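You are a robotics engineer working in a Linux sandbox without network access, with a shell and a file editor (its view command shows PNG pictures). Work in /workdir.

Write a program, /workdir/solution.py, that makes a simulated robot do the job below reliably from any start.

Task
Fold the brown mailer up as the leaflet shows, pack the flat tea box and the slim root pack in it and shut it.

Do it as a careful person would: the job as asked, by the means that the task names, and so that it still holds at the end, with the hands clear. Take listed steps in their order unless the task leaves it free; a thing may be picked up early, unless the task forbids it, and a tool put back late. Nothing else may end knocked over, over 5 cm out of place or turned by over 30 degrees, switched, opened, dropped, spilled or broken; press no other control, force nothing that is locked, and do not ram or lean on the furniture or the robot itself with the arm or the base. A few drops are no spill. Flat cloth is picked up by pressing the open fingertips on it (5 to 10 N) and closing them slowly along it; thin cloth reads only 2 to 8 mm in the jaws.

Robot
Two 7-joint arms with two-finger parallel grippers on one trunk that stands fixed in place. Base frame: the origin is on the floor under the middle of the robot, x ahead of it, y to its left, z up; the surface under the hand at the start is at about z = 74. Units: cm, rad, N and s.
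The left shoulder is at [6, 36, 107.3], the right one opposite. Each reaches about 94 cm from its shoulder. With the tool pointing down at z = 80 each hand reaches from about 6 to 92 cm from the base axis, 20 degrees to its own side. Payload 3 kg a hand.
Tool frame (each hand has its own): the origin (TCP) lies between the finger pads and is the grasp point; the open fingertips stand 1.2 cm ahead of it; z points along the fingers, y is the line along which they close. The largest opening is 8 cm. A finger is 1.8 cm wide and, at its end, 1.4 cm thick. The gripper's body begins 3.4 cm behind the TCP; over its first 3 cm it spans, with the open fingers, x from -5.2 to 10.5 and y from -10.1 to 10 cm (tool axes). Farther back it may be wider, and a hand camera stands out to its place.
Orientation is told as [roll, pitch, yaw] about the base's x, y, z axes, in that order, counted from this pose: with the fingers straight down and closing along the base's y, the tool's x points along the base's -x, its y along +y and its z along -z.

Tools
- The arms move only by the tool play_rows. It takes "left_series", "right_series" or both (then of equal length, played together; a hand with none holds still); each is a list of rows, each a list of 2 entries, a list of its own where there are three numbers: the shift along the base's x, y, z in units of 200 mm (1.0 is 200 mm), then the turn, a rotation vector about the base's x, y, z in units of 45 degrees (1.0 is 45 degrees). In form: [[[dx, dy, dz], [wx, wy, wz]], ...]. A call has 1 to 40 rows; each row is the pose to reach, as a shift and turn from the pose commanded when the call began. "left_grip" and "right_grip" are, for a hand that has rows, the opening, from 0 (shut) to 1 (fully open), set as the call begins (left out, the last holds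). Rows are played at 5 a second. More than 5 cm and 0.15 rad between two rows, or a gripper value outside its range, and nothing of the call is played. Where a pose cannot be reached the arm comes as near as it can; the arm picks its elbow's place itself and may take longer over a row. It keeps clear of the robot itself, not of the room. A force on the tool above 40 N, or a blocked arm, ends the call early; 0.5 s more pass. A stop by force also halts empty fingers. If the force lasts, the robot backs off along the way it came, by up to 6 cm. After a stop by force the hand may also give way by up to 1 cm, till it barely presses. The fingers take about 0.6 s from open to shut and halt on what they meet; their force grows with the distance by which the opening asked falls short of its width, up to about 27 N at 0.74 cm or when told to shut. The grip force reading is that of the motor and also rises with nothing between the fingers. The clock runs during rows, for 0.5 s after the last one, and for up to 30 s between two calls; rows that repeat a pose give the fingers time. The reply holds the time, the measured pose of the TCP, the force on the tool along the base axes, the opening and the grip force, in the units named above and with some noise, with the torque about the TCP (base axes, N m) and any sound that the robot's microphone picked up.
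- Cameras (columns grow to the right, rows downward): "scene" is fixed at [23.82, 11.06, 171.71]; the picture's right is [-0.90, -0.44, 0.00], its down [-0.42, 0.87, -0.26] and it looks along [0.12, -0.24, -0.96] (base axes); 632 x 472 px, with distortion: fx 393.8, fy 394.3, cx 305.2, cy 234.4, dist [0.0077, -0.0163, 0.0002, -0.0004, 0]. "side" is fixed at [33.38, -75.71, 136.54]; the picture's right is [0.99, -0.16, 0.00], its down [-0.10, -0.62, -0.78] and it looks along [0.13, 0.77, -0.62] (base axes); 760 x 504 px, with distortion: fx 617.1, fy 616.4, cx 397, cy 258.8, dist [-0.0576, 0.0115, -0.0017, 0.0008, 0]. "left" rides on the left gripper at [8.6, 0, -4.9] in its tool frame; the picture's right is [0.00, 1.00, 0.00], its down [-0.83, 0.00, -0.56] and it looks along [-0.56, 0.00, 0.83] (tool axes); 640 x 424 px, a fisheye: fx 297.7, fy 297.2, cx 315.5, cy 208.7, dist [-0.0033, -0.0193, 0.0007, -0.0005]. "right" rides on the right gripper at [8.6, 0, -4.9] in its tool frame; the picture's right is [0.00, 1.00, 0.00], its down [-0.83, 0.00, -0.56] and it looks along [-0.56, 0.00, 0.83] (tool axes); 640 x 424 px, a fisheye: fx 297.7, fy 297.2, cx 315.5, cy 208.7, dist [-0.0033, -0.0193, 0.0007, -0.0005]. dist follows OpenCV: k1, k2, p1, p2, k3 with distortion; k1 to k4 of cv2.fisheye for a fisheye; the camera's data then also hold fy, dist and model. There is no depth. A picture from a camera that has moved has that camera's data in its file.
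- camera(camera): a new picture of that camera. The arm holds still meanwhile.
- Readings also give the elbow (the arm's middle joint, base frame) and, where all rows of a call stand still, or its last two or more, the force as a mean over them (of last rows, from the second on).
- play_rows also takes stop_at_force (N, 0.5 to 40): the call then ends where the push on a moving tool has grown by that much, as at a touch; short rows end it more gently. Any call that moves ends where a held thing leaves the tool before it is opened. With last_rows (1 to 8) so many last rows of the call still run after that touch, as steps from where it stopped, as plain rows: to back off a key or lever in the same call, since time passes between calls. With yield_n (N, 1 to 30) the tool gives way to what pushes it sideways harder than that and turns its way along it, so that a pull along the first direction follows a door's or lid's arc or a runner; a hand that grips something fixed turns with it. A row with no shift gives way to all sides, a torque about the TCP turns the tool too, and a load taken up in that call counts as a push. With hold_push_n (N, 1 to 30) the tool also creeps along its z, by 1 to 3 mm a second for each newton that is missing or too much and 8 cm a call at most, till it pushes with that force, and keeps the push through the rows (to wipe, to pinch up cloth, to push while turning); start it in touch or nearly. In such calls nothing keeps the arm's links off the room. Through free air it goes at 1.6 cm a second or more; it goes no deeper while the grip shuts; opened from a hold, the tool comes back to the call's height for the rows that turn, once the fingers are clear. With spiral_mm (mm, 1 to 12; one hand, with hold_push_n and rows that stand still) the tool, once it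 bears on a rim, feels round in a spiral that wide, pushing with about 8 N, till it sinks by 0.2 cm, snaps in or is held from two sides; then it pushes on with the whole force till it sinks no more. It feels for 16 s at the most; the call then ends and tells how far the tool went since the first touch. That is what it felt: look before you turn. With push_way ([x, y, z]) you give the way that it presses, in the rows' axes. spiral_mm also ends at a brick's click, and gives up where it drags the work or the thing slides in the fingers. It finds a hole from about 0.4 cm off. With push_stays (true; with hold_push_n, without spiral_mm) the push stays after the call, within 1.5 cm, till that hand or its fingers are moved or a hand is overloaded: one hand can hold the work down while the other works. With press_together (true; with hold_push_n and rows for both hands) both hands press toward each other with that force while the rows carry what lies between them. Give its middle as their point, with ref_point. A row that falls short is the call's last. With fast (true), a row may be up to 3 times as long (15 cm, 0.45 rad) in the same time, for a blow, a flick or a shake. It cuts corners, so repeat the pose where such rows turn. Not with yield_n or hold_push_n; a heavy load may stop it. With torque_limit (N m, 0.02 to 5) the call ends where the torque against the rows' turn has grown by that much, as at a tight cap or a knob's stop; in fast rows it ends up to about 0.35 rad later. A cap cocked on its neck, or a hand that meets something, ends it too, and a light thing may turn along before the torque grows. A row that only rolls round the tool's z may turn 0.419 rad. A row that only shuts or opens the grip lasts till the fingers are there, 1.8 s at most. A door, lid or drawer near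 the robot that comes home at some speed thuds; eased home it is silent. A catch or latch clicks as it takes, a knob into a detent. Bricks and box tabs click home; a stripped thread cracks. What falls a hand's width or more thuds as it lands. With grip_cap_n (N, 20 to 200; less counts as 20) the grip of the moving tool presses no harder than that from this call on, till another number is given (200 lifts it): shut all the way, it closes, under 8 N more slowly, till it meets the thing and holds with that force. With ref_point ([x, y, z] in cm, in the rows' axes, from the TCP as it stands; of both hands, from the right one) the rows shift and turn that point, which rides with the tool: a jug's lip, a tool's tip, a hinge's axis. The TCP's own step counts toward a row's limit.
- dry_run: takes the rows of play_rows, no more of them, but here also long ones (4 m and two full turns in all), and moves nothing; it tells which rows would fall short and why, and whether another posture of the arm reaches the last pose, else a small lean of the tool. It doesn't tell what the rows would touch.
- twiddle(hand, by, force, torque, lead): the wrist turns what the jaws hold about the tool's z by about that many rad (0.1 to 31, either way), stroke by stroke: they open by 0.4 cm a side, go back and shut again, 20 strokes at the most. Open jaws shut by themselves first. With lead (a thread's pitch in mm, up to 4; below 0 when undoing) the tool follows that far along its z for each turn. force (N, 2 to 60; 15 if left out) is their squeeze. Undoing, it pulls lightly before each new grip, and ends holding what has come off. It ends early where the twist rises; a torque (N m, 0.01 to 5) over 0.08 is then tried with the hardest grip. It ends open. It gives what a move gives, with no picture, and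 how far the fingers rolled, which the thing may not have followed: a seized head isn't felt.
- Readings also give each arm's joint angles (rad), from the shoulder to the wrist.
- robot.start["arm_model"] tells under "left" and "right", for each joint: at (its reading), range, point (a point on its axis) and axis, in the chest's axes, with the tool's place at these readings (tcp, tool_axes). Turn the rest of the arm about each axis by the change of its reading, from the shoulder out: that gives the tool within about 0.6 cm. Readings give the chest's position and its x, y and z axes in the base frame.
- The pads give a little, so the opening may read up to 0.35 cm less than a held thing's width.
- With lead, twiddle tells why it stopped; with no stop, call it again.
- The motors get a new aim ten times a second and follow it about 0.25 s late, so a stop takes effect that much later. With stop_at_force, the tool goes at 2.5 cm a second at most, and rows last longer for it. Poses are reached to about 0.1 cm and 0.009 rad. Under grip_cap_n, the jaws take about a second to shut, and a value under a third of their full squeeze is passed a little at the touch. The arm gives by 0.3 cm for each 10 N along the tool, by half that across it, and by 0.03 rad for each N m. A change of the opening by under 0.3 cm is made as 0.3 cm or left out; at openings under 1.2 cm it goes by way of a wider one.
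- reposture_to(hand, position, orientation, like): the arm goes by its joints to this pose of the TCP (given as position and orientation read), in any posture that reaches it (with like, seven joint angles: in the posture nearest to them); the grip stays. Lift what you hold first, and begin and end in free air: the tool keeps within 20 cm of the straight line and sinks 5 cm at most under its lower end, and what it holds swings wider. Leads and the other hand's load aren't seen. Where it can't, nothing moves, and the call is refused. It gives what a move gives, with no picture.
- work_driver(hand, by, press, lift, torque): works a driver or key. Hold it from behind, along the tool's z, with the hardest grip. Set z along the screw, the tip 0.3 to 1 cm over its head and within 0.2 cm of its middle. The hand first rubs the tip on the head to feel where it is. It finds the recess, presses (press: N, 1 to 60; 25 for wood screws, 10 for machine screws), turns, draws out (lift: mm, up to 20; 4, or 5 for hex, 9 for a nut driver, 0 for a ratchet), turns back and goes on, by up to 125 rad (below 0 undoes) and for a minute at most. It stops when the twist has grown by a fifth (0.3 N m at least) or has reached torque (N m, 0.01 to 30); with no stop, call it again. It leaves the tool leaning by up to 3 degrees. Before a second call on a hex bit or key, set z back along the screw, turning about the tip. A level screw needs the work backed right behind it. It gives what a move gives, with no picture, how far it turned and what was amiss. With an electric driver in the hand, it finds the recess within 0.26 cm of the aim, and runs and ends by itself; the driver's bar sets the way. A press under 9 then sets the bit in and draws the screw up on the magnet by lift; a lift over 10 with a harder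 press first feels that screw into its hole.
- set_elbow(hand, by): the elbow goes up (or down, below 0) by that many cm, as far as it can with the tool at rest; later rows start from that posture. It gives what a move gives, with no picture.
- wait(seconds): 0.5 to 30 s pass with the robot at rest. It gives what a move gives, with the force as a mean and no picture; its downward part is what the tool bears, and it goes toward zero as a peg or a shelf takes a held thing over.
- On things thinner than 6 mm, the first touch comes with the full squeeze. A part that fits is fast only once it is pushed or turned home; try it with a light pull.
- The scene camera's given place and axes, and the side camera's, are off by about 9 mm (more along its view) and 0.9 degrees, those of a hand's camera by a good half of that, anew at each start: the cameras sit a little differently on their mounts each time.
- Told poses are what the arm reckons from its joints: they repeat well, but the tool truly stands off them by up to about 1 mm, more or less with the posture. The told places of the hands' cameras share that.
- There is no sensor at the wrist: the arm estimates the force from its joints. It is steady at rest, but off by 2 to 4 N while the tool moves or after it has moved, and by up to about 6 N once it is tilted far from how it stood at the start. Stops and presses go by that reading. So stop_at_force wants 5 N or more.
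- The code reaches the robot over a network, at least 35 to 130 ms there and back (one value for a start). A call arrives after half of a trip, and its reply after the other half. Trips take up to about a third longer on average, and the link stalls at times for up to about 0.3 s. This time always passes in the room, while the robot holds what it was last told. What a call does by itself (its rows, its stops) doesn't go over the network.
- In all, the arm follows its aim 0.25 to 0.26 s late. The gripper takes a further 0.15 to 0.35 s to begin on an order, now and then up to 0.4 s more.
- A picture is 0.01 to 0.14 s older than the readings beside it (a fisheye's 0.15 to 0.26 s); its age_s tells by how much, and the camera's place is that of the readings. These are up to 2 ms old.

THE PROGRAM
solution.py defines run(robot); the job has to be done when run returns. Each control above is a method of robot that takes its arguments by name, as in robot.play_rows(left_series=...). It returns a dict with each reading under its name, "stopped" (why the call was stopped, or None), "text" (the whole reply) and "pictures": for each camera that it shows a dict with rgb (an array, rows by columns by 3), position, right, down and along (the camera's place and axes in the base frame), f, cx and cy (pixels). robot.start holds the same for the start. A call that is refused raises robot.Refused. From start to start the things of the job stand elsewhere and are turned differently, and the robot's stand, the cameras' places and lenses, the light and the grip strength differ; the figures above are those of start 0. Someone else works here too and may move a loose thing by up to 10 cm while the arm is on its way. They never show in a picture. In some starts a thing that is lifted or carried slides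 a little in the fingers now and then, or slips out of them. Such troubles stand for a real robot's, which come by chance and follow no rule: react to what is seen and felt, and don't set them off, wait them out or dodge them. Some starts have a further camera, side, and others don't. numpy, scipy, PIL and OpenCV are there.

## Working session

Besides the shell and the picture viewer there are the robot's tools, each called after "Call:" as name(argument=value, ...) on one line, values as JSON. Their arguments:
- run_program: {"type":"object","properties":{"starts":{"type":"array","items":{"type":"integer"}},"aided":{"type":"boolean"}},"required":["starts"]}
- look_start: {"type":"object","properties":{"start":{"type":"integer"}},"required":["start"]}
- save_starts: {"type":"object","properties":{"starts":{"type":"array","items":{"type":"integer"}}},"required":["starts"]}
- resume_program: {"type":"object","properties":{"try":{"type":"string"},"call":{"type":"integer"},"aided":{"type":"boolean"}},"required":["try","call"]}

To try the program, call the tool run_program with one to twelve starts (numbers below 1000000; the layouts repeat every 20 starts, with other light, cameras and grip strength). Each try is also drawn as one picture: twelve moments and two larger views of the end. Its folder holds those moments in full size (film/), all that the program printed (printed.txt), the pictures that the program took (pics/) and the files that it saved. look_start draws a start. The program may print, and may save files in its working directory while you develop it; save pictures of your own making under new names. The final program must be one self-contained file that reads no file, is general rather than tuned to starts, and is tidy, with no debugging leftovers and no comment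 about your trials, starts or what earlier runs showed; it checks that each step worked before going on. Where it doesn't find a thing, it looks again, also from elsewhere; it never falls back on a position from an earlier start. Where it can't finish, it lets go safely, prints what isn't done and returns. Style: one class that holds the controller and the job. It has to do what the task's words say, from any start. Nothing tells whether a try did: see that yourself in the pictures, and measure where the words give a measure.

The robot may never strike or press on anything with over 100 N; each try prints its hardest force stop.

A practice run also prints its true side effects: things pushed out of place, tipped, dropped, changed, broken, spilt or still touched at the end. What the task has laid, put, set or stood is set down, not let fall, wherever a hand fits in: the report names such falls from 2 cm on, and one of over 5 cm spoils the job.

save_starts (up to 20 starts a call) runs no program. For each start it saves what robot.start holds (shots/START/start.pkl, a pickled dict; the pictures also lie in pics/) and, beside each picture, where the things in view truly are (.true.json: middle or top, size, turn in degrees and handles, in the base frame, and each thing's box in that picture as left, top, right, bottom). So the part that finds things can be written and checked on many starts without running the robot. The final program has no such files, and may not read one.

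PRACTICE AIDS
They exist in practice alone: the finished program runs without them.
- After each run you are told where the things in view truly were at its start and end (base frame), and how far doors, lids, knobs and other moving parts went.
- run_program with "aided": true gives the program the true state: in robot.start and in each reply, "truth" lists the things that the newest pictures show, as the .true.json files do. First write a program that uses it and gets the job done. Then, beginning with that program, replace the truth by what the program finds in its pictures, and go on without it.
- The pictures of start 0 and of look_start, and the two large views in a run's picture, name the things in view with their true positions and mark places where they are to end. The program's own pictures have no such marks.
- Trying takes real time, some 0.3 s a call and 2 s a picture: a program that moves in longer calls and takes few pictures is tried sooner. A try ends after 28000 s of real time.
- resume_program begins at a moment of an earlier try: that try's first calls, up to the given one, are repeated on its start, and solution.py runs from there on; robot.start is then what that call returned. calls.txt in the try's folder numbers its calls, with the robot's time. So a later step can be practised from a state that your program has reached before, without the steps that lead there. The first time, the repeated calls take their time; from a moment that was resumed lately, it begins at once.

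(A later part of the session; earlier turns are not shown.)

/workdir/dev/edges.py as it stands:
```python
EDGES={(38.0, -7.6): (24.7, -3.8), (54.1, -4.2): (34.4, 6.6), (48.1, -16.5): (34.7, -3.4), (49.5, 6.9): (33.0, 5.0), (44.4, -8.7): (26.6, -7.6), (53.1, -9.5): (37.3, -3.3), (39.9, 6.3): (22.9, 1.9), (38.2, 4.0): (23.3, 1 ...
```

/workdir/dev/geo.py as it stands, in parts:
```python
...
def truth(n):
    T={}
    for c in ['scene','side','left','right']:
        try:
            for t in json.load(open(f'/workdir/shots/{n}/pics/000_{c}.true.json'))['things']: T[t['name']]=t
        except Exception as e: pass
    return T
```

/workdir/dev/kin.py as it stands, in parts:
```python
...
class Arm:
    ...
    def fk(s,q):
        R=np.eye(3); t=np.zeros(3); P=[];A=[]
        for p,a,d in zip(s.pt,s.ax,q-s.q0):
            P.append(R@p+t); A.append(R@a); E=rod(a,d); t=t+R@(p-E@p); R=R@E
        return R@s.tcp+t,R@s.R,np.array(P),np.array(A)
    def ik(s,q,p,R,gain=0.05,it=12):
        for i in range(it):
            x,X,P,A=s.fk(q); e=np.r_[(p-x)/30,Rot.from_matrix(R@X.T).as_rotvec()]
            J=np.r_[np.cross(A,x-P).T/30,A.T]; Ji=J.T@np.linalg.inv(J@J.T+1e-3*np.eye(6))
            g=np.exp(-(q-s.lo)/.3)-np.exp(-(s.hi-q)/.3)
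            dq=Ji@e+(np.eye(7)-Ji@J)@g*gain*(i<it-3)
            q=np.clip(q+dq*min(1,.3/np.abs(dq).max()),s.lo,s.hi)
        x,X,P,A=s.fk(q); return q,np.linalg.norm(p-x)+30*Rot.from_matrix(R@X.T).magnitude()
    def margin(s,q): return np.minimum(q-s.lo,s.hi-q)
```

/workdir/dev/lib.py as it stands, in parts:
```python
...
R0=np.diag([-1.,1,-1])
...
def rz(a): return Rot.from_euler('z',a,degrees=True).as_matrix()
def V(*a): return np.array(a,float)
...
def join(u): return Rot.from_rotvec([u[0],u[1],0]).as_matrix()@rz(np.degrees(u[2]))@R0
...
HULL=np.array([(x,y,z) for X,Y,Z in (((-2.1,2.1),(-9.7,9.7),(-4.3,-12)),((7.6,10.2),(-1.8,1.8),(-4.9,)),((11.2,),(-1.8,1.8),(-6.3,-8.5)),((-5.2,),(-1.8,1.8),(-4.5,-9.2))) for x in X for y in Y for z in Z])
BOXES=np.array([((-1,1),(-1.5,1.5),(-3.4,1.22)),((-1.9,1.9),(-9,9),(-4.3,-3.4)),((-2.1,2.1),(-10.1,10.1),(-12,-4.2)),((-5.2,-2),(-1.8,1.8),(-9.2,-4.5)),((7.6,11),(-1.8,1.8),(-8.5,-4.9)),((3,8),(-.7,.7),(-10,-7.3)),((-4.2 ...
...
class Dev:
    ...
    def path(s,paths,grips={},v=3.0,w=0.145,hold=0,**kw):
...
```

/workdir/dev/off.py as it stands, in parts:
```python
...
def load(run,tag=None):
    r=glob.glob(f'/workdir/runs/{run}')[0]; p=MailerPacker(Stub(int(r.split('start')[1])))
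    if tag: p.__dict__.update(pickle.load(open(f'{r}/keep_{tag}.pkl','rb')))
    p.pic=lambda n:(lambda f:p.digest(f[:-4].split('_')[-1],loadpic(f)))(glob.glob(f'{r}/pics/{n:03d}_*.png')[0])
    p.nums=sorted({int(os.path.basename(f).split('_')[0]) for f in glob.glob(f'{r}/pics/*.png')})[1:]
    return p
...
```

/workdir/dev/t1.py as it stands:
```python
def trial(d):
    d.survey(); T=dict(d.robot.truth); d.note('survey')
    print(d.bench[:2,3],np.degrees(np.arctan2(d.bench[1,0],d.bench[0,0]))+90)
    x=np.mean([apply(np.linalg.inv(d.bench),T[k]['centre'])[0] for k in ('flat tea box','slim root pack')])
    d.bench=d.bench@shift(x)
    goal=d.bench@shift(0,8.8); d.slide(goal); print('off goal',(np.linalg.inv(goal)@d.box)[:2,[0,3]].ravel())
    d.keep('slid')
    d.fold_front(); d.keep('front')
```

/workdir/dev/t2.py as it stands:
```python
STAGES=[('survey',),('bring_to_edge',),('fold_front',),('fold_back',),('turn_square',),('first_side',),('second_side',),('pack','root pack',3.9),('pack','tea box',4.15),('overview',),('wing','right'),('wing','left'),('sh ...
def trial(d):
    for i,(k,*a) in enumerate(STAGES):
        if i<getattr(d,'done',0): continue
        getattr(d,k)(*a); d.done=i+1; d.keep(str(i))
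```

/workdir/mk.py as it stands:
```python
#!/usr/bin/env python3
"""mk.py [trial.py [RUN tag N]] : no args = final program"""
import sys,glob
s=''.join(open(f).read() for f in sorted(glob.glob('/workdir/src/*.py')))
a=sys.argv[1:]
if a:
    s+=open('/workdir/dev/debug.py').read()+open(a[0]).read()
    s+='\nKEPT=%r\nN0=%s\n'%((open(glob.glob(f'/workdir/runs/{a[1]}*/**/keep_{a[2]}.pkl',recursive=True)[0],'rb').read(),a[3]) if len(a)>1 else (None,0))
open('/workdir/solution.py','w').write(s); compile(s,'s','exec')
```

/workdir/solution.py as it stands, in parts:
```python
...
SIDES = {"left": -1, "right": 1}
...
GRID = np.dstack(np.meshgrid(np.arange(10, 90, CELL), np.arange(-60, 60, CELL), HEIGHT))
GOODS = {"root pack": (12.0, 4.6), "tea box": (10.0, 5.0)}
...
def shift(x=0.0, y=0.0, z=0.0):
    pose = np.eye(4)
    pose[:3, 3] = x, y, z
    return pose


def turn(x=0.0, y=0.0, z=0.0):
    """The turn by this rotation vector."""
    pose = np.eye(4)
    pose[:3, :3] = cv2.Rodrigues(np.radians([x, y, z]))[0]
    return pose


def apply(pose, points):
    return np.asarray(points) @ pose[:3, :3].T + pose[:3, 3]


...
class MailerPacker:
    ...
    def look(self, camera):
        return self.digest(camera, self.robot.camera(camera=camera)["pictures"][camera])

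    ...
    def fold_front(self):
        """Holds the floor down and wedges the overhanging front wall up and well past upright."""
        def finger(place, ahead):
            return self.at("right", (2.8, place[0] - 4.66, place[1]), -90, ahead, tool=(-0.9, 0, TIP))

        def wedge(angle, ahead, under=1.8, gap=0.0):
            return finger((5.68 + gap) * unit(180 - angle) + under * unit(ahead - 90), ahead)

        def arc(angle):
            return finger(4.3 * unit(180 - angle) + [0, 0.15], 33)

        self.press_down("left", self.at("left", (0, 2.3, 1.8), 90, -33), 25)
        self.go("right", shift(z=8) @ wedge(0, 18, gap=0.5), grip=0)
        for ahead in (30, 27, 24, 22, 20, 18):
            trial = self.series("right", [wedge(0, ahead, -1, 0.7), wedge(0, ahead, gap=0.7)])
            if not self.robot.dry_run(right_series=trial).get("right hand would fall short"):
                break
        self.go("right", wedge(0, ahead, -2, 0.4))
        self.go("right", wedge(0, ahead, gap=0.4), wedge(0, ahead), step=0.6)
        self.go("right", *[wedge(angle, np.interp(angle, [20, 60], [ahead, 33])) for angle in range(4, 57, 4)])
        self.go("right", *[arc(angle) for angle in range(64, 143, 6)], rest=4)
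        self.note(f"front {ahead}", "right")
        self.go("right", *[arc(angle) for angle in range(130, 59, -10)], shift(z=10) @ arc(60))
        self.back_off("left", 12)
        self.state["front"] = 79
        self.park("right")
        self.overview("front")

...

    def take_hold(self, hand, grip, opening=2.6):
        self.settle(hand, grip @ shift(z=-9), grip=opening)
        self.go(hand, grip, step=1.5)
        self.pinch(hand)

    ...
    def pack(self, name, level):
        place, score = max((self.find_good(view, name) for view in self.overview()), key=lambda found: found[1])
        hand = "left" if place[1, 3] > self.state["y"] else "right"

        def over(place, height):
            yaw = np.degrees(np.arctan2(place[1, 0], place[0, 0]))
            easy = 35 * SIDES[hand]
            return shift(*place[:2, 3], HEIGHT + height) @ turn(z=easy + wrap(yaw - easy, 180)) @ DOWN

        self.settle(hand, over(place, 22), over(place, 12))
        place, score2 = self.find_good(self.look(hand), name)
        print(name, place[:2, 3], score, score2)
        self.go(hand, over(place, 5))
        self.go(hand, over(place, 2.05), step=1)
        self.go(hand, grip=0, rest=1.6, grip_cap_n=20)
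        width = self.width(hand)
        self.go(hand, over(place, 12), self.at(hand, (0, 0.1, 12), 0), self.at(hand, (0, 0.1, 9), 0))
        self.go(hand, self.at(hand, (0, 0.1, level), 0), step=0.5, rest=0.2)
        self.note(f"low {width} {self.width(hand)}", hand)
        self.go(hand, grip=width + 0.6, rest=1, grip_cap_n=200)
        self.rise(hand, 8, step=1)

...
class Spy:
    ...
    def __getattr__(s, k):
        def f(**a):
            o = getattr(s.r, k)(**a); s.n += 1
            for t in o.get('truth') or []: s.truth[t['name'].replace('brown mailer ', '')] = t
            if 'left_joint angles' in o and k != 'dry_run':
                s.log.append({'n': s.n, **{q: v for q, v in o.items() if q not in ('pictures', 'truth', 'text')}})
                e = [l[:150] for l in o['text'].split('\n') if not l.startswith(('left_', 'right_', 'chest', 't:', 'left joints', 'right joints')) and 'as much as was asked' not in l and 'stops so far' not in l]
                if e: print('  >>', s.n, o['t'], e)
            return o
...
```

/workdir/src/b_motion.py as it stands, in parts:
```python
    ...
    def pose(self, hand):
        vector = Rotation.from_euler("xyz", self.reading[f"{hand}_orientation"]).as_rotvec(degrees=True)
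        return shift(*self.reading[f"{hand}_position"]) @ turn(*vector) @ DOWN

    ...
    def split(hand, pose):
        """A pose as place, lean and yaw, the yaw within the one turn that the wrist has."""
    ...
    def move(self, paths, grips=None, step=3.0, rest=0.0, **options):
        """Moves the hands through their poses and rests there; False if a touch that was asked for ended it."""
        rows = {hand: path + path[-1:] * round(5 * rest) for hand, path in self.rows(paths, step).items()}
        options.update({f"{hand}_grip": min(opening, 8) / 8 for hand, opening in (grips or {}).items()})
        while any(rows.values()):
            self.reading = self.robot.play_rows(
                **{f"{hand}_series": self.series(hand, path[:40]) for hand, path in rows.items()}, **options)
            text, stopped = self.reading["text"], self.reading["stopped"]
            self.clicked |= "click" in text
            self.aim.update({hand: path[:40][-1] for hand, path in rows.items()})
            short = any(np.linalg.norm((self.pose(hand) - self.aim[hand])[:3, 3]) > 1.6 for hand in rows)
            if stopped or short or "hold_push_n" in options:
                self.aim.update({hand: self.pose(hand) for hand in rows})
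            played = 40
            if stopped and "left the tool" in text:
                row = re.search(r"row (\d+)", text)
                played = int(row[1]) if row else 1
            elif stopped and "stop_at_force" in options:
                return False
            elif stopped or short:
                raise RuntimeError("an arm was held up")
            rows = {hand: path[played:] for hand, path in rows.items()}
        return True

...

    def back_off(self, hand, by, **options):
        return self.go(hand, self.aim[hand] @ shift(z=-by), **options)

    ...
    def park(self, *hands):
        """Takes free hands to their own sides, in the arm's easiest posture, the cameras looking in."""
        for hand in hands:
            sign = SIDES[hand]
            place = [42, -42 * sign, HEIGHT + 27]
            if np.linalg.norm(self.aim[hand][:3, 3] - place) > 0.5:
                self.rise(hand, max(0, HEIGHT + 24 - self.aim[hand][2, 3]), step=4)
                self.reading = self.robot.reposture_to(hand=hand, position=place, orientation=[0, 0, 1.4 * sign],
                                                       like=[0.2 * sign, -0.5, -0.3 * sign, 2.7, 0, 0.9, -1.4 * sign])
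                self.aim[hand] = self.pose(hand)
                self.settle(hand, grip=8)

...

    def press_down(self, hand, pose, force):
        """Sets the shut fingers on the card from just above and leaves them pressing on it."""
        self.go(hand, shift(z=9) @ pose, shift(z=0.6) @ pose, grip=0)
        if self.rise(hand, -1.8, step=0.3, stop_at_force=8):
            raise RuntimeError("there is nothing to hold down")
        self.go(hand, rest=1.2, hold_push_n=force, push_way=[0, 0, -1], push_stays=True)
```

```bash
cd /workdir
sed -i 's/like=\[0.2 \* sign, -0.5, -0.3 \* sign, 2.7, 0, 0.9, -1.4 \* sign\]/like=[0, -0.5, -0.2, 2.7, 0, 0.9, -1.4]/' src/b_motion.py
cat > dev/fake.py <<'E'
"""kinematic check of solution.py (debug build) without physics: fake.py [-v] layouts..."""
import sys,os; os.environ['OMP_NUM_THREADS']='1'; sys.path.insert(0,'/workdir/dev')
exec(compile(open('/workdir/solution.py').read(),'solution.py','exec'))
from geo import truth
from edges import EDGES
import kin, lib
os.chdir('/tmp'); cv2.setNumThreads(1)
def seg(a,b,r,k): return [(*p,r) for p in np.linspace(a,b,k)]
HB=lib.BOXES[:6]
HP=np.concatenate([np.stack(np.meshgrid(*[np.linspace(a,b,int((b-a)/2.5)+2) for a,b in B]),-1).reshape(-1,3) for B in HB])
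def body(arm,q):
    x,R,P,A=arm.fk(q); d=A[4]*np.sign(A[4]@(P[4]-P[3])); sg=A[5]*arm.sg; z=R[:,2]; w=x-z*((x-P[4])@z)
    S=seg(P[1],P[2],6.5,5)+seg(P[3]-6*A[3],P[3]+6*A[3],6.5,3)+seg(P[4]-38.4*d,P[4]-23*d,5.6,4)+seg(P[4]-20*d+4*sg,P[4]-5*d+9.5*sg,3.6,6)+seg(P[4]-1*sg,P[4]+8.8*sg,4.7,4)+seg(P[4],w,4.5,3)+seg(w-4*z,w+7*z,4.6,5)
    return np.array(S),x,R
NAMES=['upper']*5+['elbow']*3+['fore']*4+['strut']*6+['j6']*4+['l6']*3+['l7']*5
def hd(pts,x,R):
    d=np.abs(((pts-x)@R)[:,None]-HB.mean(2))-(HB[...,1]-HB[...,0])/2
    return (np.linalg.norm(np.maximum(d,0),axis=2)+np.minimum(d.max(2),0)).min(1)
def clear(a,b):
    D=np.linalg.norm(a[0][:,None,:3]-b[0][:,:3],axis=2)-a[0][:,3:]-b[0][:,3]; i,j=np.unravel_index(D.argmin(),D.shape)
    o=[(D.min(),NAMES[i]+'/'+NAMES[j])]
    for u,v,f in ((a,b,'%s/hand'),(b,a,'hand/%s')):
        e=hd(u[0][:,:3],*v[1:])-u[0][:,3]; o.append((e.min(),f%NAMES[e.argmin()]))
        if np.linalg.norm(u[1]-v[1])<26: o.append((hd(HP@u[2].T+u[1],*v[1:]).min(),'hands'))
    return min(o)
def trunk(b):
    H=HP@b[2].T+b[1]; return min((np.hypot(*b[0][:,:2].T)-b[0][:,3]).min(),np.hypot(*H[:,:2].T).min())-6.7
class Fake:
    Refused=KeyError
    def __init__(s,n):
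        s.start=pickle.load(open(f'/workdir/shots/{n}/start.pkl','rb')); s.s=dict(s.start); s.s['text']='t: click'; s.bad={}
        s.arm={h:kin.Arm(h) for h in SIDES}; s.q={h:np.array(s.s[h+'_joint angles']) for h in SIDES}
        for h,a in s.arm.items(): a.sg=np.sign(a.ax[5][1])*SIDES[h]
        s.b={h:body(s.arm[h],s.q[h]) for h in SIDES}
    def flag(s,kind,v,info=''):
        f=sys._getframe(1); st=[]
        while f:
            if f.f_code.co_filename=='solution.py' and f.f_code.co_name not in ('f','move','go','settle','rise','back_off','both','bend','let_go','take_hold','press_down'): st.append(f'{f.f_code.co_name}:{f.f_lineno}')
            f=f.f_back
        k=(st[0],kind)
        if k not in s.bad or v<s.bad[k][0]: s.bad[k]=(v,info)
    def rows(s,h,series):
        S=np.array(series); R=(Rotation.from_rotvec(S[:,1]*np.pi/4)*Rotation.from_euler('xyz',s.s[h+'_orientation']))
        return s.s[h+'_position']+S[:,0]*20,R
    def play_rows(s,**a):
        s.s=dict(s.s); s.s['stopped']='x' if 'stop_at_force' in a else None
        P={h:s.rows(h,a[h+'_series']) for h in SIDES if h+'_series' in a}; n=len(next(iter(P.values()))[0]); assert n<=40
        for i in range(n):
            if i and all(a[h+'_series'][i]==a[h+'_series'][i-1] for h in P): continue
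            for h,(p,R) in P.items():
                q,e=s.arm[h].ik(s.q[h],p[i],R[i].as_matrix()@lib.R0,gain=0,it=3)
                if e>.1: q,e=s.arm[h].ik(q,p[i],R[i].as_matrix()@lib.R0,gain=0,it=40)
                jump=np.abs(q-s.q[h]).max(); s.q[h]=q; s.b[h]=body(s.arm[h],q); m=s.arm[h].margin(q)
                if e>.3: s.flag(h[0]+' SHORT',-e,f'j{m.argmin()+1}')
                elif m.min()<.04: s.flag(h[0]+' limit',m.min(),f'j{m.argmin()+1}')
                if jump>.6: s.flag(h[0]+' jump',-jump)
                if trunk(s.b[h])<0: s.flag(h[0]+' trunk',trunk(s.b[h]))
                B=s.b[h]; H=lib.HULL@B[2].T+B[1]; low=min((B[0][:,2]-B[0][:,3]).min(),H[:,2].min())-74
                if low<2.2: s.flag(h[0]+' low',low)
                pts=np.r_[B[0],np.c_[H,H[:,0]*0]]; L=apply(s.leaf,pts[:,:3]); dl=(np.linalg.norm(np.maximum(np.abs(L)-[20,.3,14.5],0),axis=1)-pts[:,3]).min()
                if dl<3: s.flag(h[0]+' leaflet',dl)
            c=clear(s.b['left'],s.b['right'])
            if c[0]<(.5 if c[1]=='hands' else 1.5): s.flag('gap',*c)
        for h,(p,R) in P.items():
            s.s[h+'_position']=list(p[-1]+[0,0,.9*('stop_at_force' in a)]); s.s[h+'_orientation']=list(R[-1].as_euler('xyz')); s.s[h+'_joint angles']=s.q[h]
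            if h+'_grip' in a: s.s[h+'_width']=4.7 if a.get('grip_cap_n')==20 else max(.29,a[h+'_grip']*8)
        s.s['t']=round(s.s['t']+.5+n*.2,1); return s.s
    def reposture_to(s,hand,position,orientation,like=None):
        s.q[hand],e=s.arm[hand].ik(np.array(like,float),np.array(position),Rotation.from_euler('xyz',orientation).as_matrix()@lib.R0,gain=0,it=30); s.b[hand]=body(s.arm[hand],s.q[hand])
        s.s={**s.s,hand+'_position':position,hand+'_orientation':orientation,hand+'_joint angles':s.q[hand]}; return s.s
    def camera(s,camera): return {'pictures':{camera:s.start['pictures'][camera]}}
    def dry_run(s,right_series):
        q=s.q['right']; p,R=s.rows('right',right_series)
        for i in range(len(p)): q,e=s.arm['right'].ik(q,p[i],R[i].as_matrix()@lib.R0,gain=0,it=30)
        return {'right hand would fall short':e>.3 or trunk(body(s.arm['right'],q))<0}
    def wait(s,seconds): return s.s
def one(n):
    T=truth(n); m=T['brown mailer']; ex,ey=EDGES[tuple(m['centre'][:2])]; bench=shift(ex,0,74)@turn(z=ey-90); F=Fake(n)
    lf=T.get('leaflet') or {'centre':[ex+52,m['centre'][1],87.3],'yaw':ey-90}
    F.leaf=np.linalg.inv(shift(*lf['centre'])@turn(z=lf['yaw'])@turn(x=-28))
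    P={k:shift(*T[t]['centre'])@turn(z=T[t]['yaw']) for k,t in (('root pack','slim root pack'),('tea box','flat tea box'))}
    room=np.min([(np.abs(apply(np.linalg.inv(P[k]),GRID)[...,:2])-np.array(GOODS[k])/2).max(2) for k in P]+[37-apply(np.linalg.inv(bench),GRID)[...,1]],0).astype(np.float32)
    class D(Debug):
        quiet=True
        def look(s,c): return {'camera':c}
        def search(s,v,*a):
            if s.bench is None: s.state.update(x=m['centre'][0],y=m['centre'][1],yaw=m['yaw'])
        def fit(s,*a,**k): return 500
        def misfit(s,*a): return 0
        def ground(s,*a): return 0
        def find_edge(s,*a): return bench
        def map_room(s,*a): s.room=room
        def find_good(s,v,k): return P[k],1
        def keep(s,t): s.marks=getattr(s,'marks',[])+[(round(s.state['x']),round(s.state['y']))]
    for k,v in OVER.items(): setattr(D,k,v)
    d=D(F); trial(d); return F.bad,d.robot.log,d.marks
OVER={}
if __name__=='__main__':
    from multiprocessing import Pool
    N=[int(a) for a in sys.argv[1:] if a.isdigit()] or list(range(20))
    out=sys.stdout; sys.stdout=open(os.devnull,'w'); res=Pool(2).map(one,N); sys.stdout=out
    pickle.dump(dict(zip(N,res)),open('/tmp/fake.pkl','wb'))
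    for k in sorted({k for r in res for k in r[0]},key=lambda k:int(k[0].split(':')[1])):
        L=sorted((r[0][k],n) for n,r in zip(N,res) if k in r[0])
        print(*k,f'x{len(L)}',' '.join(f'{n}:{v:.1f}{i}' for (v,i),n in L[:3]))
E
./mk.py dev/t2.py; time python3 dev/fake.py 14 19 15 3; python3 - <<'E'
import pickle,numpy as np,sys; sys.path.insert(0,'/workdir/dev')
from geo import truth
np.set_printoptions(precision=2,suppress=True,linewidth=200)
F=pickle.load(open('/tmp/fake.pkl','rb'))[14][1]; R={e['n']:e for e in pickle.load(open('/workdir/runs/048_start14/log.pkl','rb'))}
for e in F:
    if e['n'] in (5,19,23,28,30,31,44): print(e['n'],np.array(e['right_joint angles']),np.array(R[e['n']]['right_joint angles']))
print(truth(14)['leaflet'])
E
```

```text
park:196 r trunk x3 15:-9.8 14:-5.9 3:-3.8
park:196 r limit x1 14:0.0j4
park:196 l limit x2 15:0.0j4 3:0.0j4
park:196 gap x4 19:-3.0hand/j6 14:-2.8hand/j6 15:-2.1hand/j6
park:196 l SHORT x3 14:-12.4j5 3:-12.4j5 15:-11.3j5
park:196 l jump x2 15:-0.6 3:-0.6
fold_front:488 l low x4 15:-0.8 14:-0.8 3:-0.8
fold_front:489 gap x1 14:0.6j6/hand
fold_front:489 r limit x3 15:0.0j4 19:0.0j4 14:0.0j4
fold_front:489 r SHORT x2 14:-11.6j4 15:-1.7j4
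fold_front:489 r jump x1 3:-0.7
fold_front:489 r trunk x3 14:-8.4 15:-8.2 3:-1.9
fold_front:494 r trunk x3 15:-9.1 14:-9.1 3:-4.0
fold_front:495 r trunk x3 14:-10.1 15:-9.3 3:-4.3
fold_front:495 r low x4 14:0.7 19:0.7 15:0.7
fold_front:496 r low x4 14:1.1 15:1.1 19:1.1
fold_front:496 r trunk x4 3:-10.2 14:-10.1 15:-9.4
fold_front:497 r low x4 19:1.9 14:1.9 15:1.9
fold_front:497 r trunk x4 3:-10.1 15:-9.7 14:-9.4
fold_front:499 r trunk x4 3:-10.1 15:-9.5 14:-9.4
fold_back:533 l limit x2 15:0.0j4 14:0.0j4
fold_back:533 l SHORT x1 15:-8.2j4
fold_back:534 l trunk x1 15:-2.9
fold_back:534 l SHORT x1 15:-1.5j4
fold_back:534 l limit x1 15:0.0j4
fold_back:535 l limit x2 3:0.0j5 14:0.0j5
fold_back:535 l trunk x1 15:-2.1
fold_back:535 l SHORT x2 15:-29.1j1 3:-1.0j6
fold_back:544 l limit x2 3:0.0j5 14:0.0j5
fold_back:544 l SHORT x2 15:-38.0j1 3:-2.8j5
fold_back:547 l limit x3 3:0.0j5 15:0.0j6 14:0.0j5
fold_back:547 l SHORT x1 15:-11.8j1
fold_back:548 l limit x3 3:0.0j5 14:0.0j5 15:0.0j6
fold_back:549 l limit x3 15:0.0j6 14:0.0j6 3:0.0j5
fold_back:551 gap x4 19:0.6l7/hand 14:0.6l7/hand 3:0.6l7/hand
fold_back:554 gap x4 14:1.4l7/hand 19:1.4l7/hand 3:1.4l7/hand
fold_back:557 l limit x2 15:0.0j6 14:0.0j6
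fold_ear:584 r SHORT x1 14:-7.4j4
fold_ear:584 l limit x2 14:0.0j4 15:0.0j4
fold_ear:584 gap x3 14:-0.7j6/j6 3:-0.2j6/j6 15:0.0j6/j6
fold_ear:584 l SHORT x3 3:-8.1j4 15:-7.9j4 14:-0.4j4
fold_ear:584 r limit x1 14:0.0j4
fold_ear:585 gap x4 14:-6.8j6/j6 15:-6.4strut/j6 3:-5.7strut/j6
fold_ear:585 r low x4 14:2.2 19:2.2 15:2.2
fold_ear:585 l SHORT x2 15:-1.5j4 3:-0.7j4
fold_ear:585 l low x4 15:2.2 3:2.2 14:2.2
fold_ear:585 r limit x1 14:0.0j4
fold_ear:585 l limit x2 15:0.0j4 3:0.0j4
fold_ear:587 gap x4 14:-6.3j6/strut 15:-5.9strut/j6 3:-5.2strut/j6
crease_wall:613 gap x3 14:-1.9j6/j6 3:-0.9j6/j6 15:-0.4j6/j6
crease_wall:614 r low x4 19:1.6 3:1.6 14:1.6
crease_wall:616 r low x4 3:1.6 15:1.6 14:1.6
crease_wall:617 r low x4 3:2.2 15:2.2 19:2.2
crease_wall:621 gap x4 19:-3.3strut/j6 14:-1.8j6/j6 15:-0.4j6/hand
crease_wall:624 gap x4 14:-2.0j6/j6 19:-1.1j6/j6 3:-0.3j6/hand
stand_back_wall:638 gap x4 14:-4.8j6/j6 3:-2.4j6/j6 15:-1.1j6/j6
stand_back_wall:639 gap x4 14:-5.0j6/j6 3:-2.6j6/j6 19:-2.4j6/j6
stand_back_wall:641 gap x4 14:-2.5j6/j6 19:-1.7j6/j6 3:-1.3j6/j6
stand_back_wall:642 gap x4 14:-2.5j6/j6 19:-1.7j6/j6 3:-1.3j6/j6
stand_back_wall:643 gap x3 19:-3.3j6/j6 14:-0.1j6/j6 3:1.2j6/j6
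stand_back_wall:644 gap x1 19:-3.8j6/j6
stand_back_wall:645 gap x1 19:-3.7j6/j6
roll_wall:650 gap x1 19:0.5j6/j6
roll_wall:655 gap x4 19:-6.6j6/strut 15:-6.1j6/j6 3:-6.0j6/j6
roll_wall:658 l trunk x1 14:-1.1
roll_wall:658 gap x4 15:-5.1strut/j6 19:-4.8j6/strut 3:-4.1strut/j6
roll_wall:658 r trunk x2 15:-1.3 3:-1.1
roll_wall:660 l trunk x1 14:-1.3
roll_wall:660 gap x4 15:-5.7strut/j6 19:-4.8j6/strut 3:-4.7strut/j6
roll_wall:660 r trunk x2 15:-1.3 3:-1.1
roll_wall:662 r trunk x2 15:-1.3 3:-1.1
roll_wall:662 l trunk x1 14:-1.3
roll_wall:662 gap x4 15:-5.7strut/j6 19:-5.4j6/j6 3:-4.7strut/j6
first_side:671 gap x1 19:-3.6j6/j6
second_side:676 r limit x1 14:0.0j4
pack:696 r limit x1 14:0.0j4
pack:696 l limit x1 15:0.0j4
pack:696 l SHORT x1 15:-0.9j4
pack:696 r SHORT x1 14:-0.9j4
pack:699 r limit x1 14:0.0j4
pack:699 l SHORT x1 15:-0.4j4
pack:699 r SHORT x1 14:-0.6j4
pack:699 l limit x1 15:0.0j4
pack:703 l SHORT x1 15:-0.8j4
pack:703 r SHORT x1 14:-0.6j4
pack:703 r limit x1 14:0.0j4
pack:703 l limit x1 15:0.0j4
fold_wing:726 gap x4 19:-5.0j6/strut 15:-4.9strut/j6 3:-4.7strut/j6
fold_wing:728 gap x4 19:-4.2strut/j6 3:-4.1j6/strut 14:-3.9strut/j6
fold_wing:729 gap x4 19:-3.1strut/j6 3:-3.0j6/strut 14:-2.8strut/j6
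fold_wing:730 gap x3 15:1.2j6/j6 3:1.3j6/j6 14:1.4j6/j6
fold_wing:732 gap x4 14:0.2j6/strut 19:0.9j6/j6 3:1.0j6/j6
wing:740 r limit x1 14:0.0j4
wing:740 l limit x2 3:0.0j4 15:0.0j4
5 [ 0.   -0.49 -0.17  2.73 -0.1   0.9  -1.48] [ 0.1  -0.51 -0.28  2.73 -0.17  0.91 -1.43]
19 [ 0.17  0.31  0.17  2.78 -0.69  0.08  1.04] [ 0.56  0.09  0.07  2.57 -0.02  0.48 -1.36]
23 [-0.17 -0.35  0.68  2.58  0.29  0.85  0.3 ] [ 0.39 -0.37  0.05  2.69  0.02  0.82  0.42]
28 [ 0.   -0.49 -0.17  2.73 -0.1   0.9  -1.48] [ 0.24  0.3   0.12  2.78 -0.62  0.07  0.98]
30 [ 0.   -0.49 -0.17  2.73 -0.1   0.9  -1.48] [ 0.17  0.45  0.21  2.53 -0.52  0.2   0.88]
31 [ 0.   -0.49 -0.17  2.73 -0.1   0.9  -1.48] [-0.02 -0.26  0.5   2.54  0.16  0.83  0.37]
44 [ 0.05 -1.    1.72  2.93  1.19  0.46  0.63] [-0.43 -1.72  1.53  3.04  1.59  1.56 -0.91]
{'name': 'leaflet', 'centre': [73.8, 2.2, 87.3], 'size': [42.0, 19.3, 26.5], 'yaw': -77.0, 'tilt': 0, 'foot_top_z': [74.0, 100.5], 'box': [349, 146, 640, 449]}
real	0m7.337s
user	0m13.387s
sys	0m0.140s
```

```bash
cd /workdir && python3 - <<'E'
import sys; sys.path.insert(0,'dev')
from kin import *
a=Arm('right'); print(a.lo,a.hi)
p=V(42,-42,101); R=rz(80)@R0
q,e=a.ik(V(-1.95,1.39,1.99,2.62,-1.11,1.62,-.69),p,R,0,30)
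for i in range(26):
    x,X,P,A=a.fk(q); J=np.r_[np.cross(A,x-P).T/30,A.T]; n=np.linalg.svd(J)[2][-1]; n*=np.sign(n[4])
    if i%3==0: print(q.round(2).tolist(),P[3])
    q,e=a.ik(q+.08*n,p,R,0,10)
E
for L in "-1.95,1.39,1.99,2.62,-1.11,1.62,-.69" "-2.1,1.05,2.15,2.66,-.9,1.3,-.85" "-2.3,.8,2.35,2.7,-.6,1.1,-1"; do sed -i "s/like=\[.*\])/like=[$L])/" src/b_motion.py; ./mk.py dev/t2.py; echo == $L; python3 dev/fake.py 14 19 15 3 | grep -v " low " | awk '{print $1,$2,$3,$4,$5}' | tr '\n' ';' ; done
```

```text
[-2.86 -1.73 -2.86  0.1  -2.86 -0.58 -3.65] [2.86 1.73 2.86 3.04 2.86 3.12 2.08]
[-1.95, 1.39, 1.99, 2.62, -1.12, 1.62, -0.68] [  1.58 -67.09 116.32]
[-2.03, 1.24, 2.01, 2.63, -1.03, 1.48, -0.75] [ -0.03 -65.08 120.92]
[-2.11, 1.09, 2.04, 2.65, -0.94, 1.36, -0.82] [ -1.25 -62.4  125.14]
[-2.2, 0.96, 2.09, 2.66, -0.85, 1.24, -0.89] [ -2.09 -59.22 128.82]
[-2.3, 0.84, 2.17, 2.68, -0.74, 1.15, -0.98] [ -2.58 -55.78 131.85]
[-2.42, 0.74, 2.26, 2.69, -0.63, 1.07, -1.06] [ -2.8  -52.32 134.2 ]
[-2.54, 0.66, 2.37, 2.7, -0.52, 1.01, -1.15] [ -2.81 -49.02 135.94]
[-2.67, 0.6, 2.5, 2.71, -0.42, 0.97, -1.23] [ -2.69 -45.96 137.18]
[-2.81, 0.55, 2.64, 2.72, -0.32, 0.94, -1.31] [ -2.49 -43.14 138.03]
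== -1.95,1.39,1.99,2.62,-1.11,1.62,-.69
park:196 r limit x1 15:0.0j7;park:196 l SHORT x2 14:-12.4j5;park:196 l limit x2 15:0.0j2;park:196 r SHORT x2 14:-3.5j2;pinch:204 l limit x3 3:0.0j2;pinch:204 r SHORT x1 14:-0.5j4;pinch:204 r limit x2 19:0.0j2;fold_front:489 r limit x2 14:0.0j4;fold_front:489 r jump x1 15:-0.7;fold_front:489 r SHORT x3 15:-3.7j7;fold_front:494 r SHORT x3 14:-4.9j2;fold_front:494 r jump x1 15:-0.7;fold_front:494 r limit x3 3:0.0j7;fold_front:495 r trunk x1 15:-2.3;fold_front:495 r limit x3 15:0.0j7;fold_front:495 r SHORT x1 14:-4.7j2;fold_front:496 r limit x3 15:0.0j7;fold_front:496 r SHORT x1 14:-3.5j2;fold_front:496 r trunk x1 15:-7.0;fold_front:497 r trunk x1 15:-8.3;fold_front:497 r limit x2 14:0.0j2;fold_front:497 r SHORT x1 14:-3.1j2;fold_front:499 r trunk x1 15:-7.9;fold_front:499 r limit x2 14:0.0j2;fold_front:499 r SHORT x1 14:-3.6j2;fold_back:533 l limit x1 15:0.0j4;fold_back:535 l SHORT x1 15:-3.0j6;fold_back:535 l limit x1 14:0.0j6;fold_back:539 r limit x2 19:0.0j2;fold_back:541 r limit x2 14:0.0j4;fold_back:541 r SHORT x1 14:-1.1j4;fold_back:544 r limit x3 3:0.0j2;fold_back:544 l SHORT x1 15:-4.2j5;fold_back:544 l limit x3 15:0.0j5;fold_back:544 r SHORT x1 14:-2.2j2;fold_back:547 l limit x1 15:0.0j5;fold_back:548 l limit x1 15:0.0j5;fold_back:549 l SHORT x1 14:-0.4j6;fold_back:549 l limit x2 14:0.0j6;fold_back:551 gap x4 3:0.6l7/hand 19:0.6l7/hand;fold_back:554 gap x4 19:1.4l7/hand 14:1.4l7/hand;fold_back:557 l SHORT x1 14:-0.6j6;fold_back:557 l limit x1 14:0.0j6;turn_square:566 l limit x3 3:0.0j2;fold_ear:584 l SHORT x2 3:-3.4j4;fold_ear:584 l limit x2 3:0.0j2;fold_ear:584 r SHORT x1 14:-2.1j4;fold_ear:584 r limit x2 14:0.0j2;fold_ear:585 r limit x3 19:0.0j2;fold_ear:585 l SHORT x2 3:-1.5j4;fold_ear:585 l limit x4 3:0.0j2;fold_ear:587 l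 limit x2 15:0.0j2;crease_wall:613 l limit x1 14:0.0j2;crease_wall:614 r limit x4 19:0.0j2;crease_wall:614 l limit x3 14:0.0j2;crease_wall:616 r limit x4 3:0.0j2;crease_wall:616 l limit x4 3:0.0j2;crease_wall:617 l limit x4 3:0.0j2;crease_wall:617 r limit x4 3:0.0j2;crease_wall:619 r limit x4 3:0.0j2;crease_wall:619 l limit x4 3:0.0j2;crease_wall:621 l limit x3 3:0.0j2;crease_wall:624 l limit x3 15:0.0j2;crease_wall:624 r limit x1 14:0.0j2;crease_wall:625 r limit x1 14:0.0j2;crease_wall:625 l limit x1 3:0.0j2;stand_back_wall:641 l limit x2 3:0.0j2;stand_back_wall:642 l limit x2 3:0.0j2;stand_back_wall:643 l limit x3 3:0.0j2;stand_back_wall:644 l limit x3 3:0.0j2;roll_wall:651 r limit x4 3:0.0j2;roll_wall:651 l limit x4 3:0.0j2;roll_wall:655 gap x4 19:0.0hands 14:0.1hands;roll_wall:655 r limit x1 14:0.0j2;roll_wall:655 l limit x3 3:0.0j2;roll_wall:658 gap x4 19:-0.2hands 14:-0.2hands;roll_wall:660 gap x4 19:0.3hands 14:0.3hands;roll_wall:662 gap x4 19:0.3hands 14:0.3hands;first_side:671 l limit x3 15:0.0j2;wing:740 l limit x3 3:0.0j2;wing:740 r limit x2 19:0.0j2;wing:742 r limit x2 19:0.0j2;wing:742 l limit x3 3:0.0j2;shut:750 l limit x4 3:0.0j2;shut:751 l limit x4 3:0.0j2;shut:784 l limit x1 19:0.0j2;== -2.1,1.05,2.15,2.66,-.9,1.3,-.85
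park:196 l SHORT x3 14:-12.4j5;park:196 r trunk x1 3:-0.2;park:196 r SHORT x1 15:-0.6j7;park:196 l limit x3 14:0.0j6;park:196 r limit x2 15:0.0j7;pinch:204 r SHORT x1 14:-3.5j4;pinch:204 l trunk x1 14:-0.8;slide:464 r jump x1 14:-0.8;fold_front:489 r trunk x1 15:-0.0;fold_front:489 r SHORT x1 14:-5.7j4;fold_front:489 r limit x1 14:0.0j7;fold_front:494 r limit x2 14:0.0j7;fold_front:494 r trunk x4 19:-2.9;fold_front:495 r limit x2 14:0.0j7;fold_front:495 r trunk x4 14:-7.6;fold_front:496 r limit x3 14:0.0j7;fold_front:496 r trunk x4 3:-8.9;fold_front:497 r trunk x4 3:-9.4;fold_front:497 r limit x3 15:0.0j7;fold_front:499 r trunk x4 3:-9.5;fold_front:499 r limit x2 14:0.0j7;fold_back:533 l trunk x1 14:-1.2;fold_back:533 l limit x1 15:0.0j4;fold_back:534 l trunk x2 14:-4.9;fold_back:534 l limit x1 15:0.0j4;fold_back:535 l trunk x2 15:-4.5;fold_back:535 l limit x2 3:0.0j5;fold_back:535 l SHORT x3 15:-29.1j1;fold_back:539 r SHORT x1 14:-2.3j4;fold_back:539 r limit x2 14:0.0j4;fold_back:541 r SHORT x1 14:-5.1j4;fold_back:541 r limit x1 15:0.0j4;fold_back:544 r SHORT x1 14:-2.8j4;fold_back:544 l SHORT x3 15:-38.0j1;fold_back:544 l limit x1 3:0.0j5;fold_back:544 r limit x1 14:0.0j4;fold_back:547 l SHORT x2 15:-11.8j1;fold_back:547 l limit x3 14:0.0j3;fold_back:548 l limit x3 3:0.0j5;fold_back:549 l SHORT x1 14:-0.4j6;fold_back:549 l limit x3 14:0.0j6;fold_back:551 gap x4 19:0.6l7/hand 3:0.6l7/hand;fold_back:554 gap x4 19:1.4l7/hand 3:1.4l7/hand;fold_back:557 l limit x2 15:0.0j6;fold_back:557 l SHORT x1 14:-0.6j6;fold_ear:584 l SHORT x2 3:-3.5j4;fold_ear:584 r SHORT x1 14:-2.8j4;fold_ear:584 l limit x2 3:0.0j4;fold_ear:584 r limit x1 14:0.0j4;fold_ear:585 l SHORT x2 15:-0.5j4;fold_ear:585 l limit x2 15:0.0j4;fold_ear:585 r limit x1 14:0.0j4;crease_wall:614 r SHORT x1 15:-1.5j6;crease_wall:614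 r limit x2 3:0.0j6;crease_wall:616 r limit x2 3:0.0j6;crease_wall:616 r SHORT x1 15:-0.4j6;roll_wall:655 gap x4 15:0.0hands 3:0.0hands;roll_wall:658 gap x4 14:-0.2hands 19:-0.2hands;roll_wall:660 gap x4 15:0.3hands 3:0.3hands;roll_wall:662 gap x4 19:0.3hands 3:0.3hands;pack:696 r limit x1 14:0.0j4;pack:699 r jump x2 14:-1.1;pack:699 l jump x1 14:-0.6;pack:699 r limit x1 14:0.0j4;pack:700 r limit x2 14:0.0j3;pack:701 r limit x2 14:0.0j3;pack:703 l jump x1 14:-0.7;pack:703 r trunk x1 15:-1.5;pack:703 r limit x1 14:0.0j4;pack:703 r jump x2 14:-1.1;pack:704 l trunk x1 14:-0.9;pack:704 r trunk x1 15:-3.1;pack:706 l trunk x1 14:-0.9;pack:706 r trunk x1 15:-3.1;pack:707 r trunk x1 15:-2.8;pack:707 l trunk x1 14:-0.6;fold_wing:734 r jump x1 14:-0.6;== -2.3,.8,2.35,2.7,-.6,1.1,-1
park:196 l limit x2 3:0.0j4;park:196 l SHORT x3 3:-12.4j5;park:196 l trunk x1 19:-9.5;park:196 gap x1 19:-2.6strut/j6 ;park:196 r jump x1 14:-0.7;park:196 r limit x3 19:0.0j3;park:196 r SHORT x2 14:-0.9j4;pinch:204 r SHORT x1 14:-1.8j4;survey:437 l trunk x1 19:-0.4;survey:437 r trunk x1 3:-0.7;slide:464 gap x4 15:-2.9j6/j6 3:-0.3l7/strut;slide:464 r limit x1 14:0.0j3;slide:464 l limit x2 3:0.0j3;slide:465 gap x4 15:-3.7j6/j6 14:-0.2strut/l7;slide:465 r limit x1 14:0.0j3;slide:465 l limit x2 3:0.0j3;slide:467 l limit x2 3:0.0j3;slide:467 gap x4 14:-5.3j6/j6 3:-5.3j6/j6;slide:467 r limit x1 14:0.0j3;slide:468 gap x4 19:-4.2j6/j6 3:-4.0j6/j6;fold_front:489 r jump x1 14:-0.6;fold_front:489 r limit x4 3:0.0j3;fold_front:489 r SHORT x2 14:-7.8j4;fold_front:494 r limit x3 14:0.0j7;fold_front:494 r SHORT x1 19:-14.2j3;fold_front:494 r trunk x1 14:-2.8;fold_front:495 r SHORT x1 19:-22.0j3;fold_front:495 r trunk x3 14:-7.6;fold_front:495 r limit x2 14:0.0j7;fold_front:496 r limit x3 3:0.0j7;fold_front:496 r trunk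 x3 14:-7.1;fold_front:496 r SHORT x1 19:-23.1j3;fold_front:497 r limit x3 3:0.0j7;fold_front:497 r SHORT x1 19:-23.8j3;fold_front:497 r trunk x3 15:-8.3;fold_front:499 r trunk x3 15:-7.9;fold_front:499 r limit x3 3:0.0j7;fold_front:499 r SHORT x1 19:-22.8j3;fold_back:533 l SHORT x1 15:-2.9j4;fold_back:533 l limit x1 15:0.0j4;fold_back:534 l trunk x3 19:-4.5;fold_back:535 l SHORT x4 19:-48.6j1;fold_back:535 l trunk x3 19:-3.4;fold_back:535 l jump x2 19:-2.1;fold_back:535 l limit x4 19:0.0j3;fold_back:539 r SHORT x1 14:-1.8j4;fold_back:539 r limit x2 14:0.0j4;fold_back:541 r SHORT x1 14:-3.7j4;fold_back:544 l jump x1 19:-0.6;fold_back:544 r limit x1 14:0.0j4;fold_back:544 r SHORT x1 14:-1.4j4;fold_back:544 l limit x2 15:0.0j5;fold_back:544 l SHORT x4 3:-37.2j1;fold_back:544 l trunk x1 19:-8.3;fold_back:547 l SHORT x2 3:-11.9j1;fold_back:547 l limit x4 19:0.0j2;fold_back:547 l trunk x1 19:-7.6;fold_back:548 l SHORT x1 3:-0.4j6;fold_back:548 l limit x4 19:0.0j2;fold_back:548 l trunk x1 19:-7.9;fold_back:549 l limit x3 3:0.0j6;fold_back:549 l SHORT x1 14:-0.4j6;fold_back:549 l trunk x1 19:-9.3;fold_back:549 gap x1 19:1.4strut/j6 ;fold_back:551 gap x4 19:-2.2j6/hand 14:0.6l7/hand;fold_back:554 gap x4 19:-2.2j6/hand 14:1.4l7/hand;fold_back:555 gap x1 19:-1.3j6/hand ;fold_back:556 gap x1 19:-1.3j6/hand ;fold_back:557 l SHORT x2 14:-0.6j6;fold_back:557 l trunk x1 19:-9.4;fold_back:557 gap x1 19:-1.0j6/hand ;fold_back:557 l limit x2 14:0.0j6;fold_ear:584 r SHORT x1 14:-5.6j4;fold_ear:584 l SHORT x3 3:-6.0j4;fold_ear:584 l limit x3 14:0.0j4;fold_ear:584 r limit x2 14:0.0j4;fold_ear:585 l limit x2 14:0.0j4;fold_ear:585 l SHORT x2 15:-1.5j4;fold_ear:585 r limit x1 14:0.0j4;roll_wall:655 gap x4 3:0.0hands 15:0.0hands;roll_wall:658 gap x4 3:-0.2hands 15:-0.2hands;roll_wall:660 gap x4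 3:0.3hands 15:0.3hands;roll_wall:662 gap x4 3:0.3hands 14:0.3hands;second_side:676 r limit x1 14:0.0j4;second_side:676 r SHORT x1 14:-1.4j4;second_side:682 r limit x1 14:0.0j4;pack:696 r limit x1 14:0.0j4;pack:696 r SHORT x1 14:-0.8j4;pack:699 l limit x1 15:0.0j4;pack:699 r jump x1 14:-0.8;pack:699 l jump x2 15:-1.1;pack:699 r limit x2 14:0.0j3;pack:699 r SHORT x1 14:-0.4j4;pack:700 l limit x1 14:0.0j3;pack:700 r limit x2 14:0.0j3;pack:701 r limit x2 14:0.0j3;pack:701 l limit x1 14:0.0j3;pack:703 l trunk x1 19:-2.0;pack:703 r jump x2 14:-1.1;pack:703 l jump x2 15:-1.0;pack:703 r limit x2 14:0.0j4;pack:703 r trunk x1 15:-1.4;pack:703 l limit x1 15:0.0j4;pack:704 r limit x1 3:0.0j3;pack:704 r trunk x1 15:-2.9;pack:704 l trunk x1 19:-2.4;pack:706 r limit x1 3:0.0j3;pack:706 r trunk x1 15:-2.9;pack:706 l trunk x1 19:-2.4;pack:707 r limit x1 3:0.0j3;pack:707 r trunk x1 15:-2.7;pack:707 l trunk x1 19:-2.4;wing:740 l SHORT x2 3:-2.4j4;wing:740 l limit x2 3:0.0j4;wing:740 r limit x1 14:0.0j4;wing:740 r SHORT x1 14:-2.2j4;wing:742 r limit x1 14:0.0j4;wing:742 l limit x2 15:0.0j4;shut:750 l limit x2 3:0.0j4;shut:750 l SHORT x1 3:-0.4j4;shut:759 r trunk x1 3:-0.4;shut:761 r trunk x1 3:-0.3;shut:784 l limit x2 3:0.0j4;
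```

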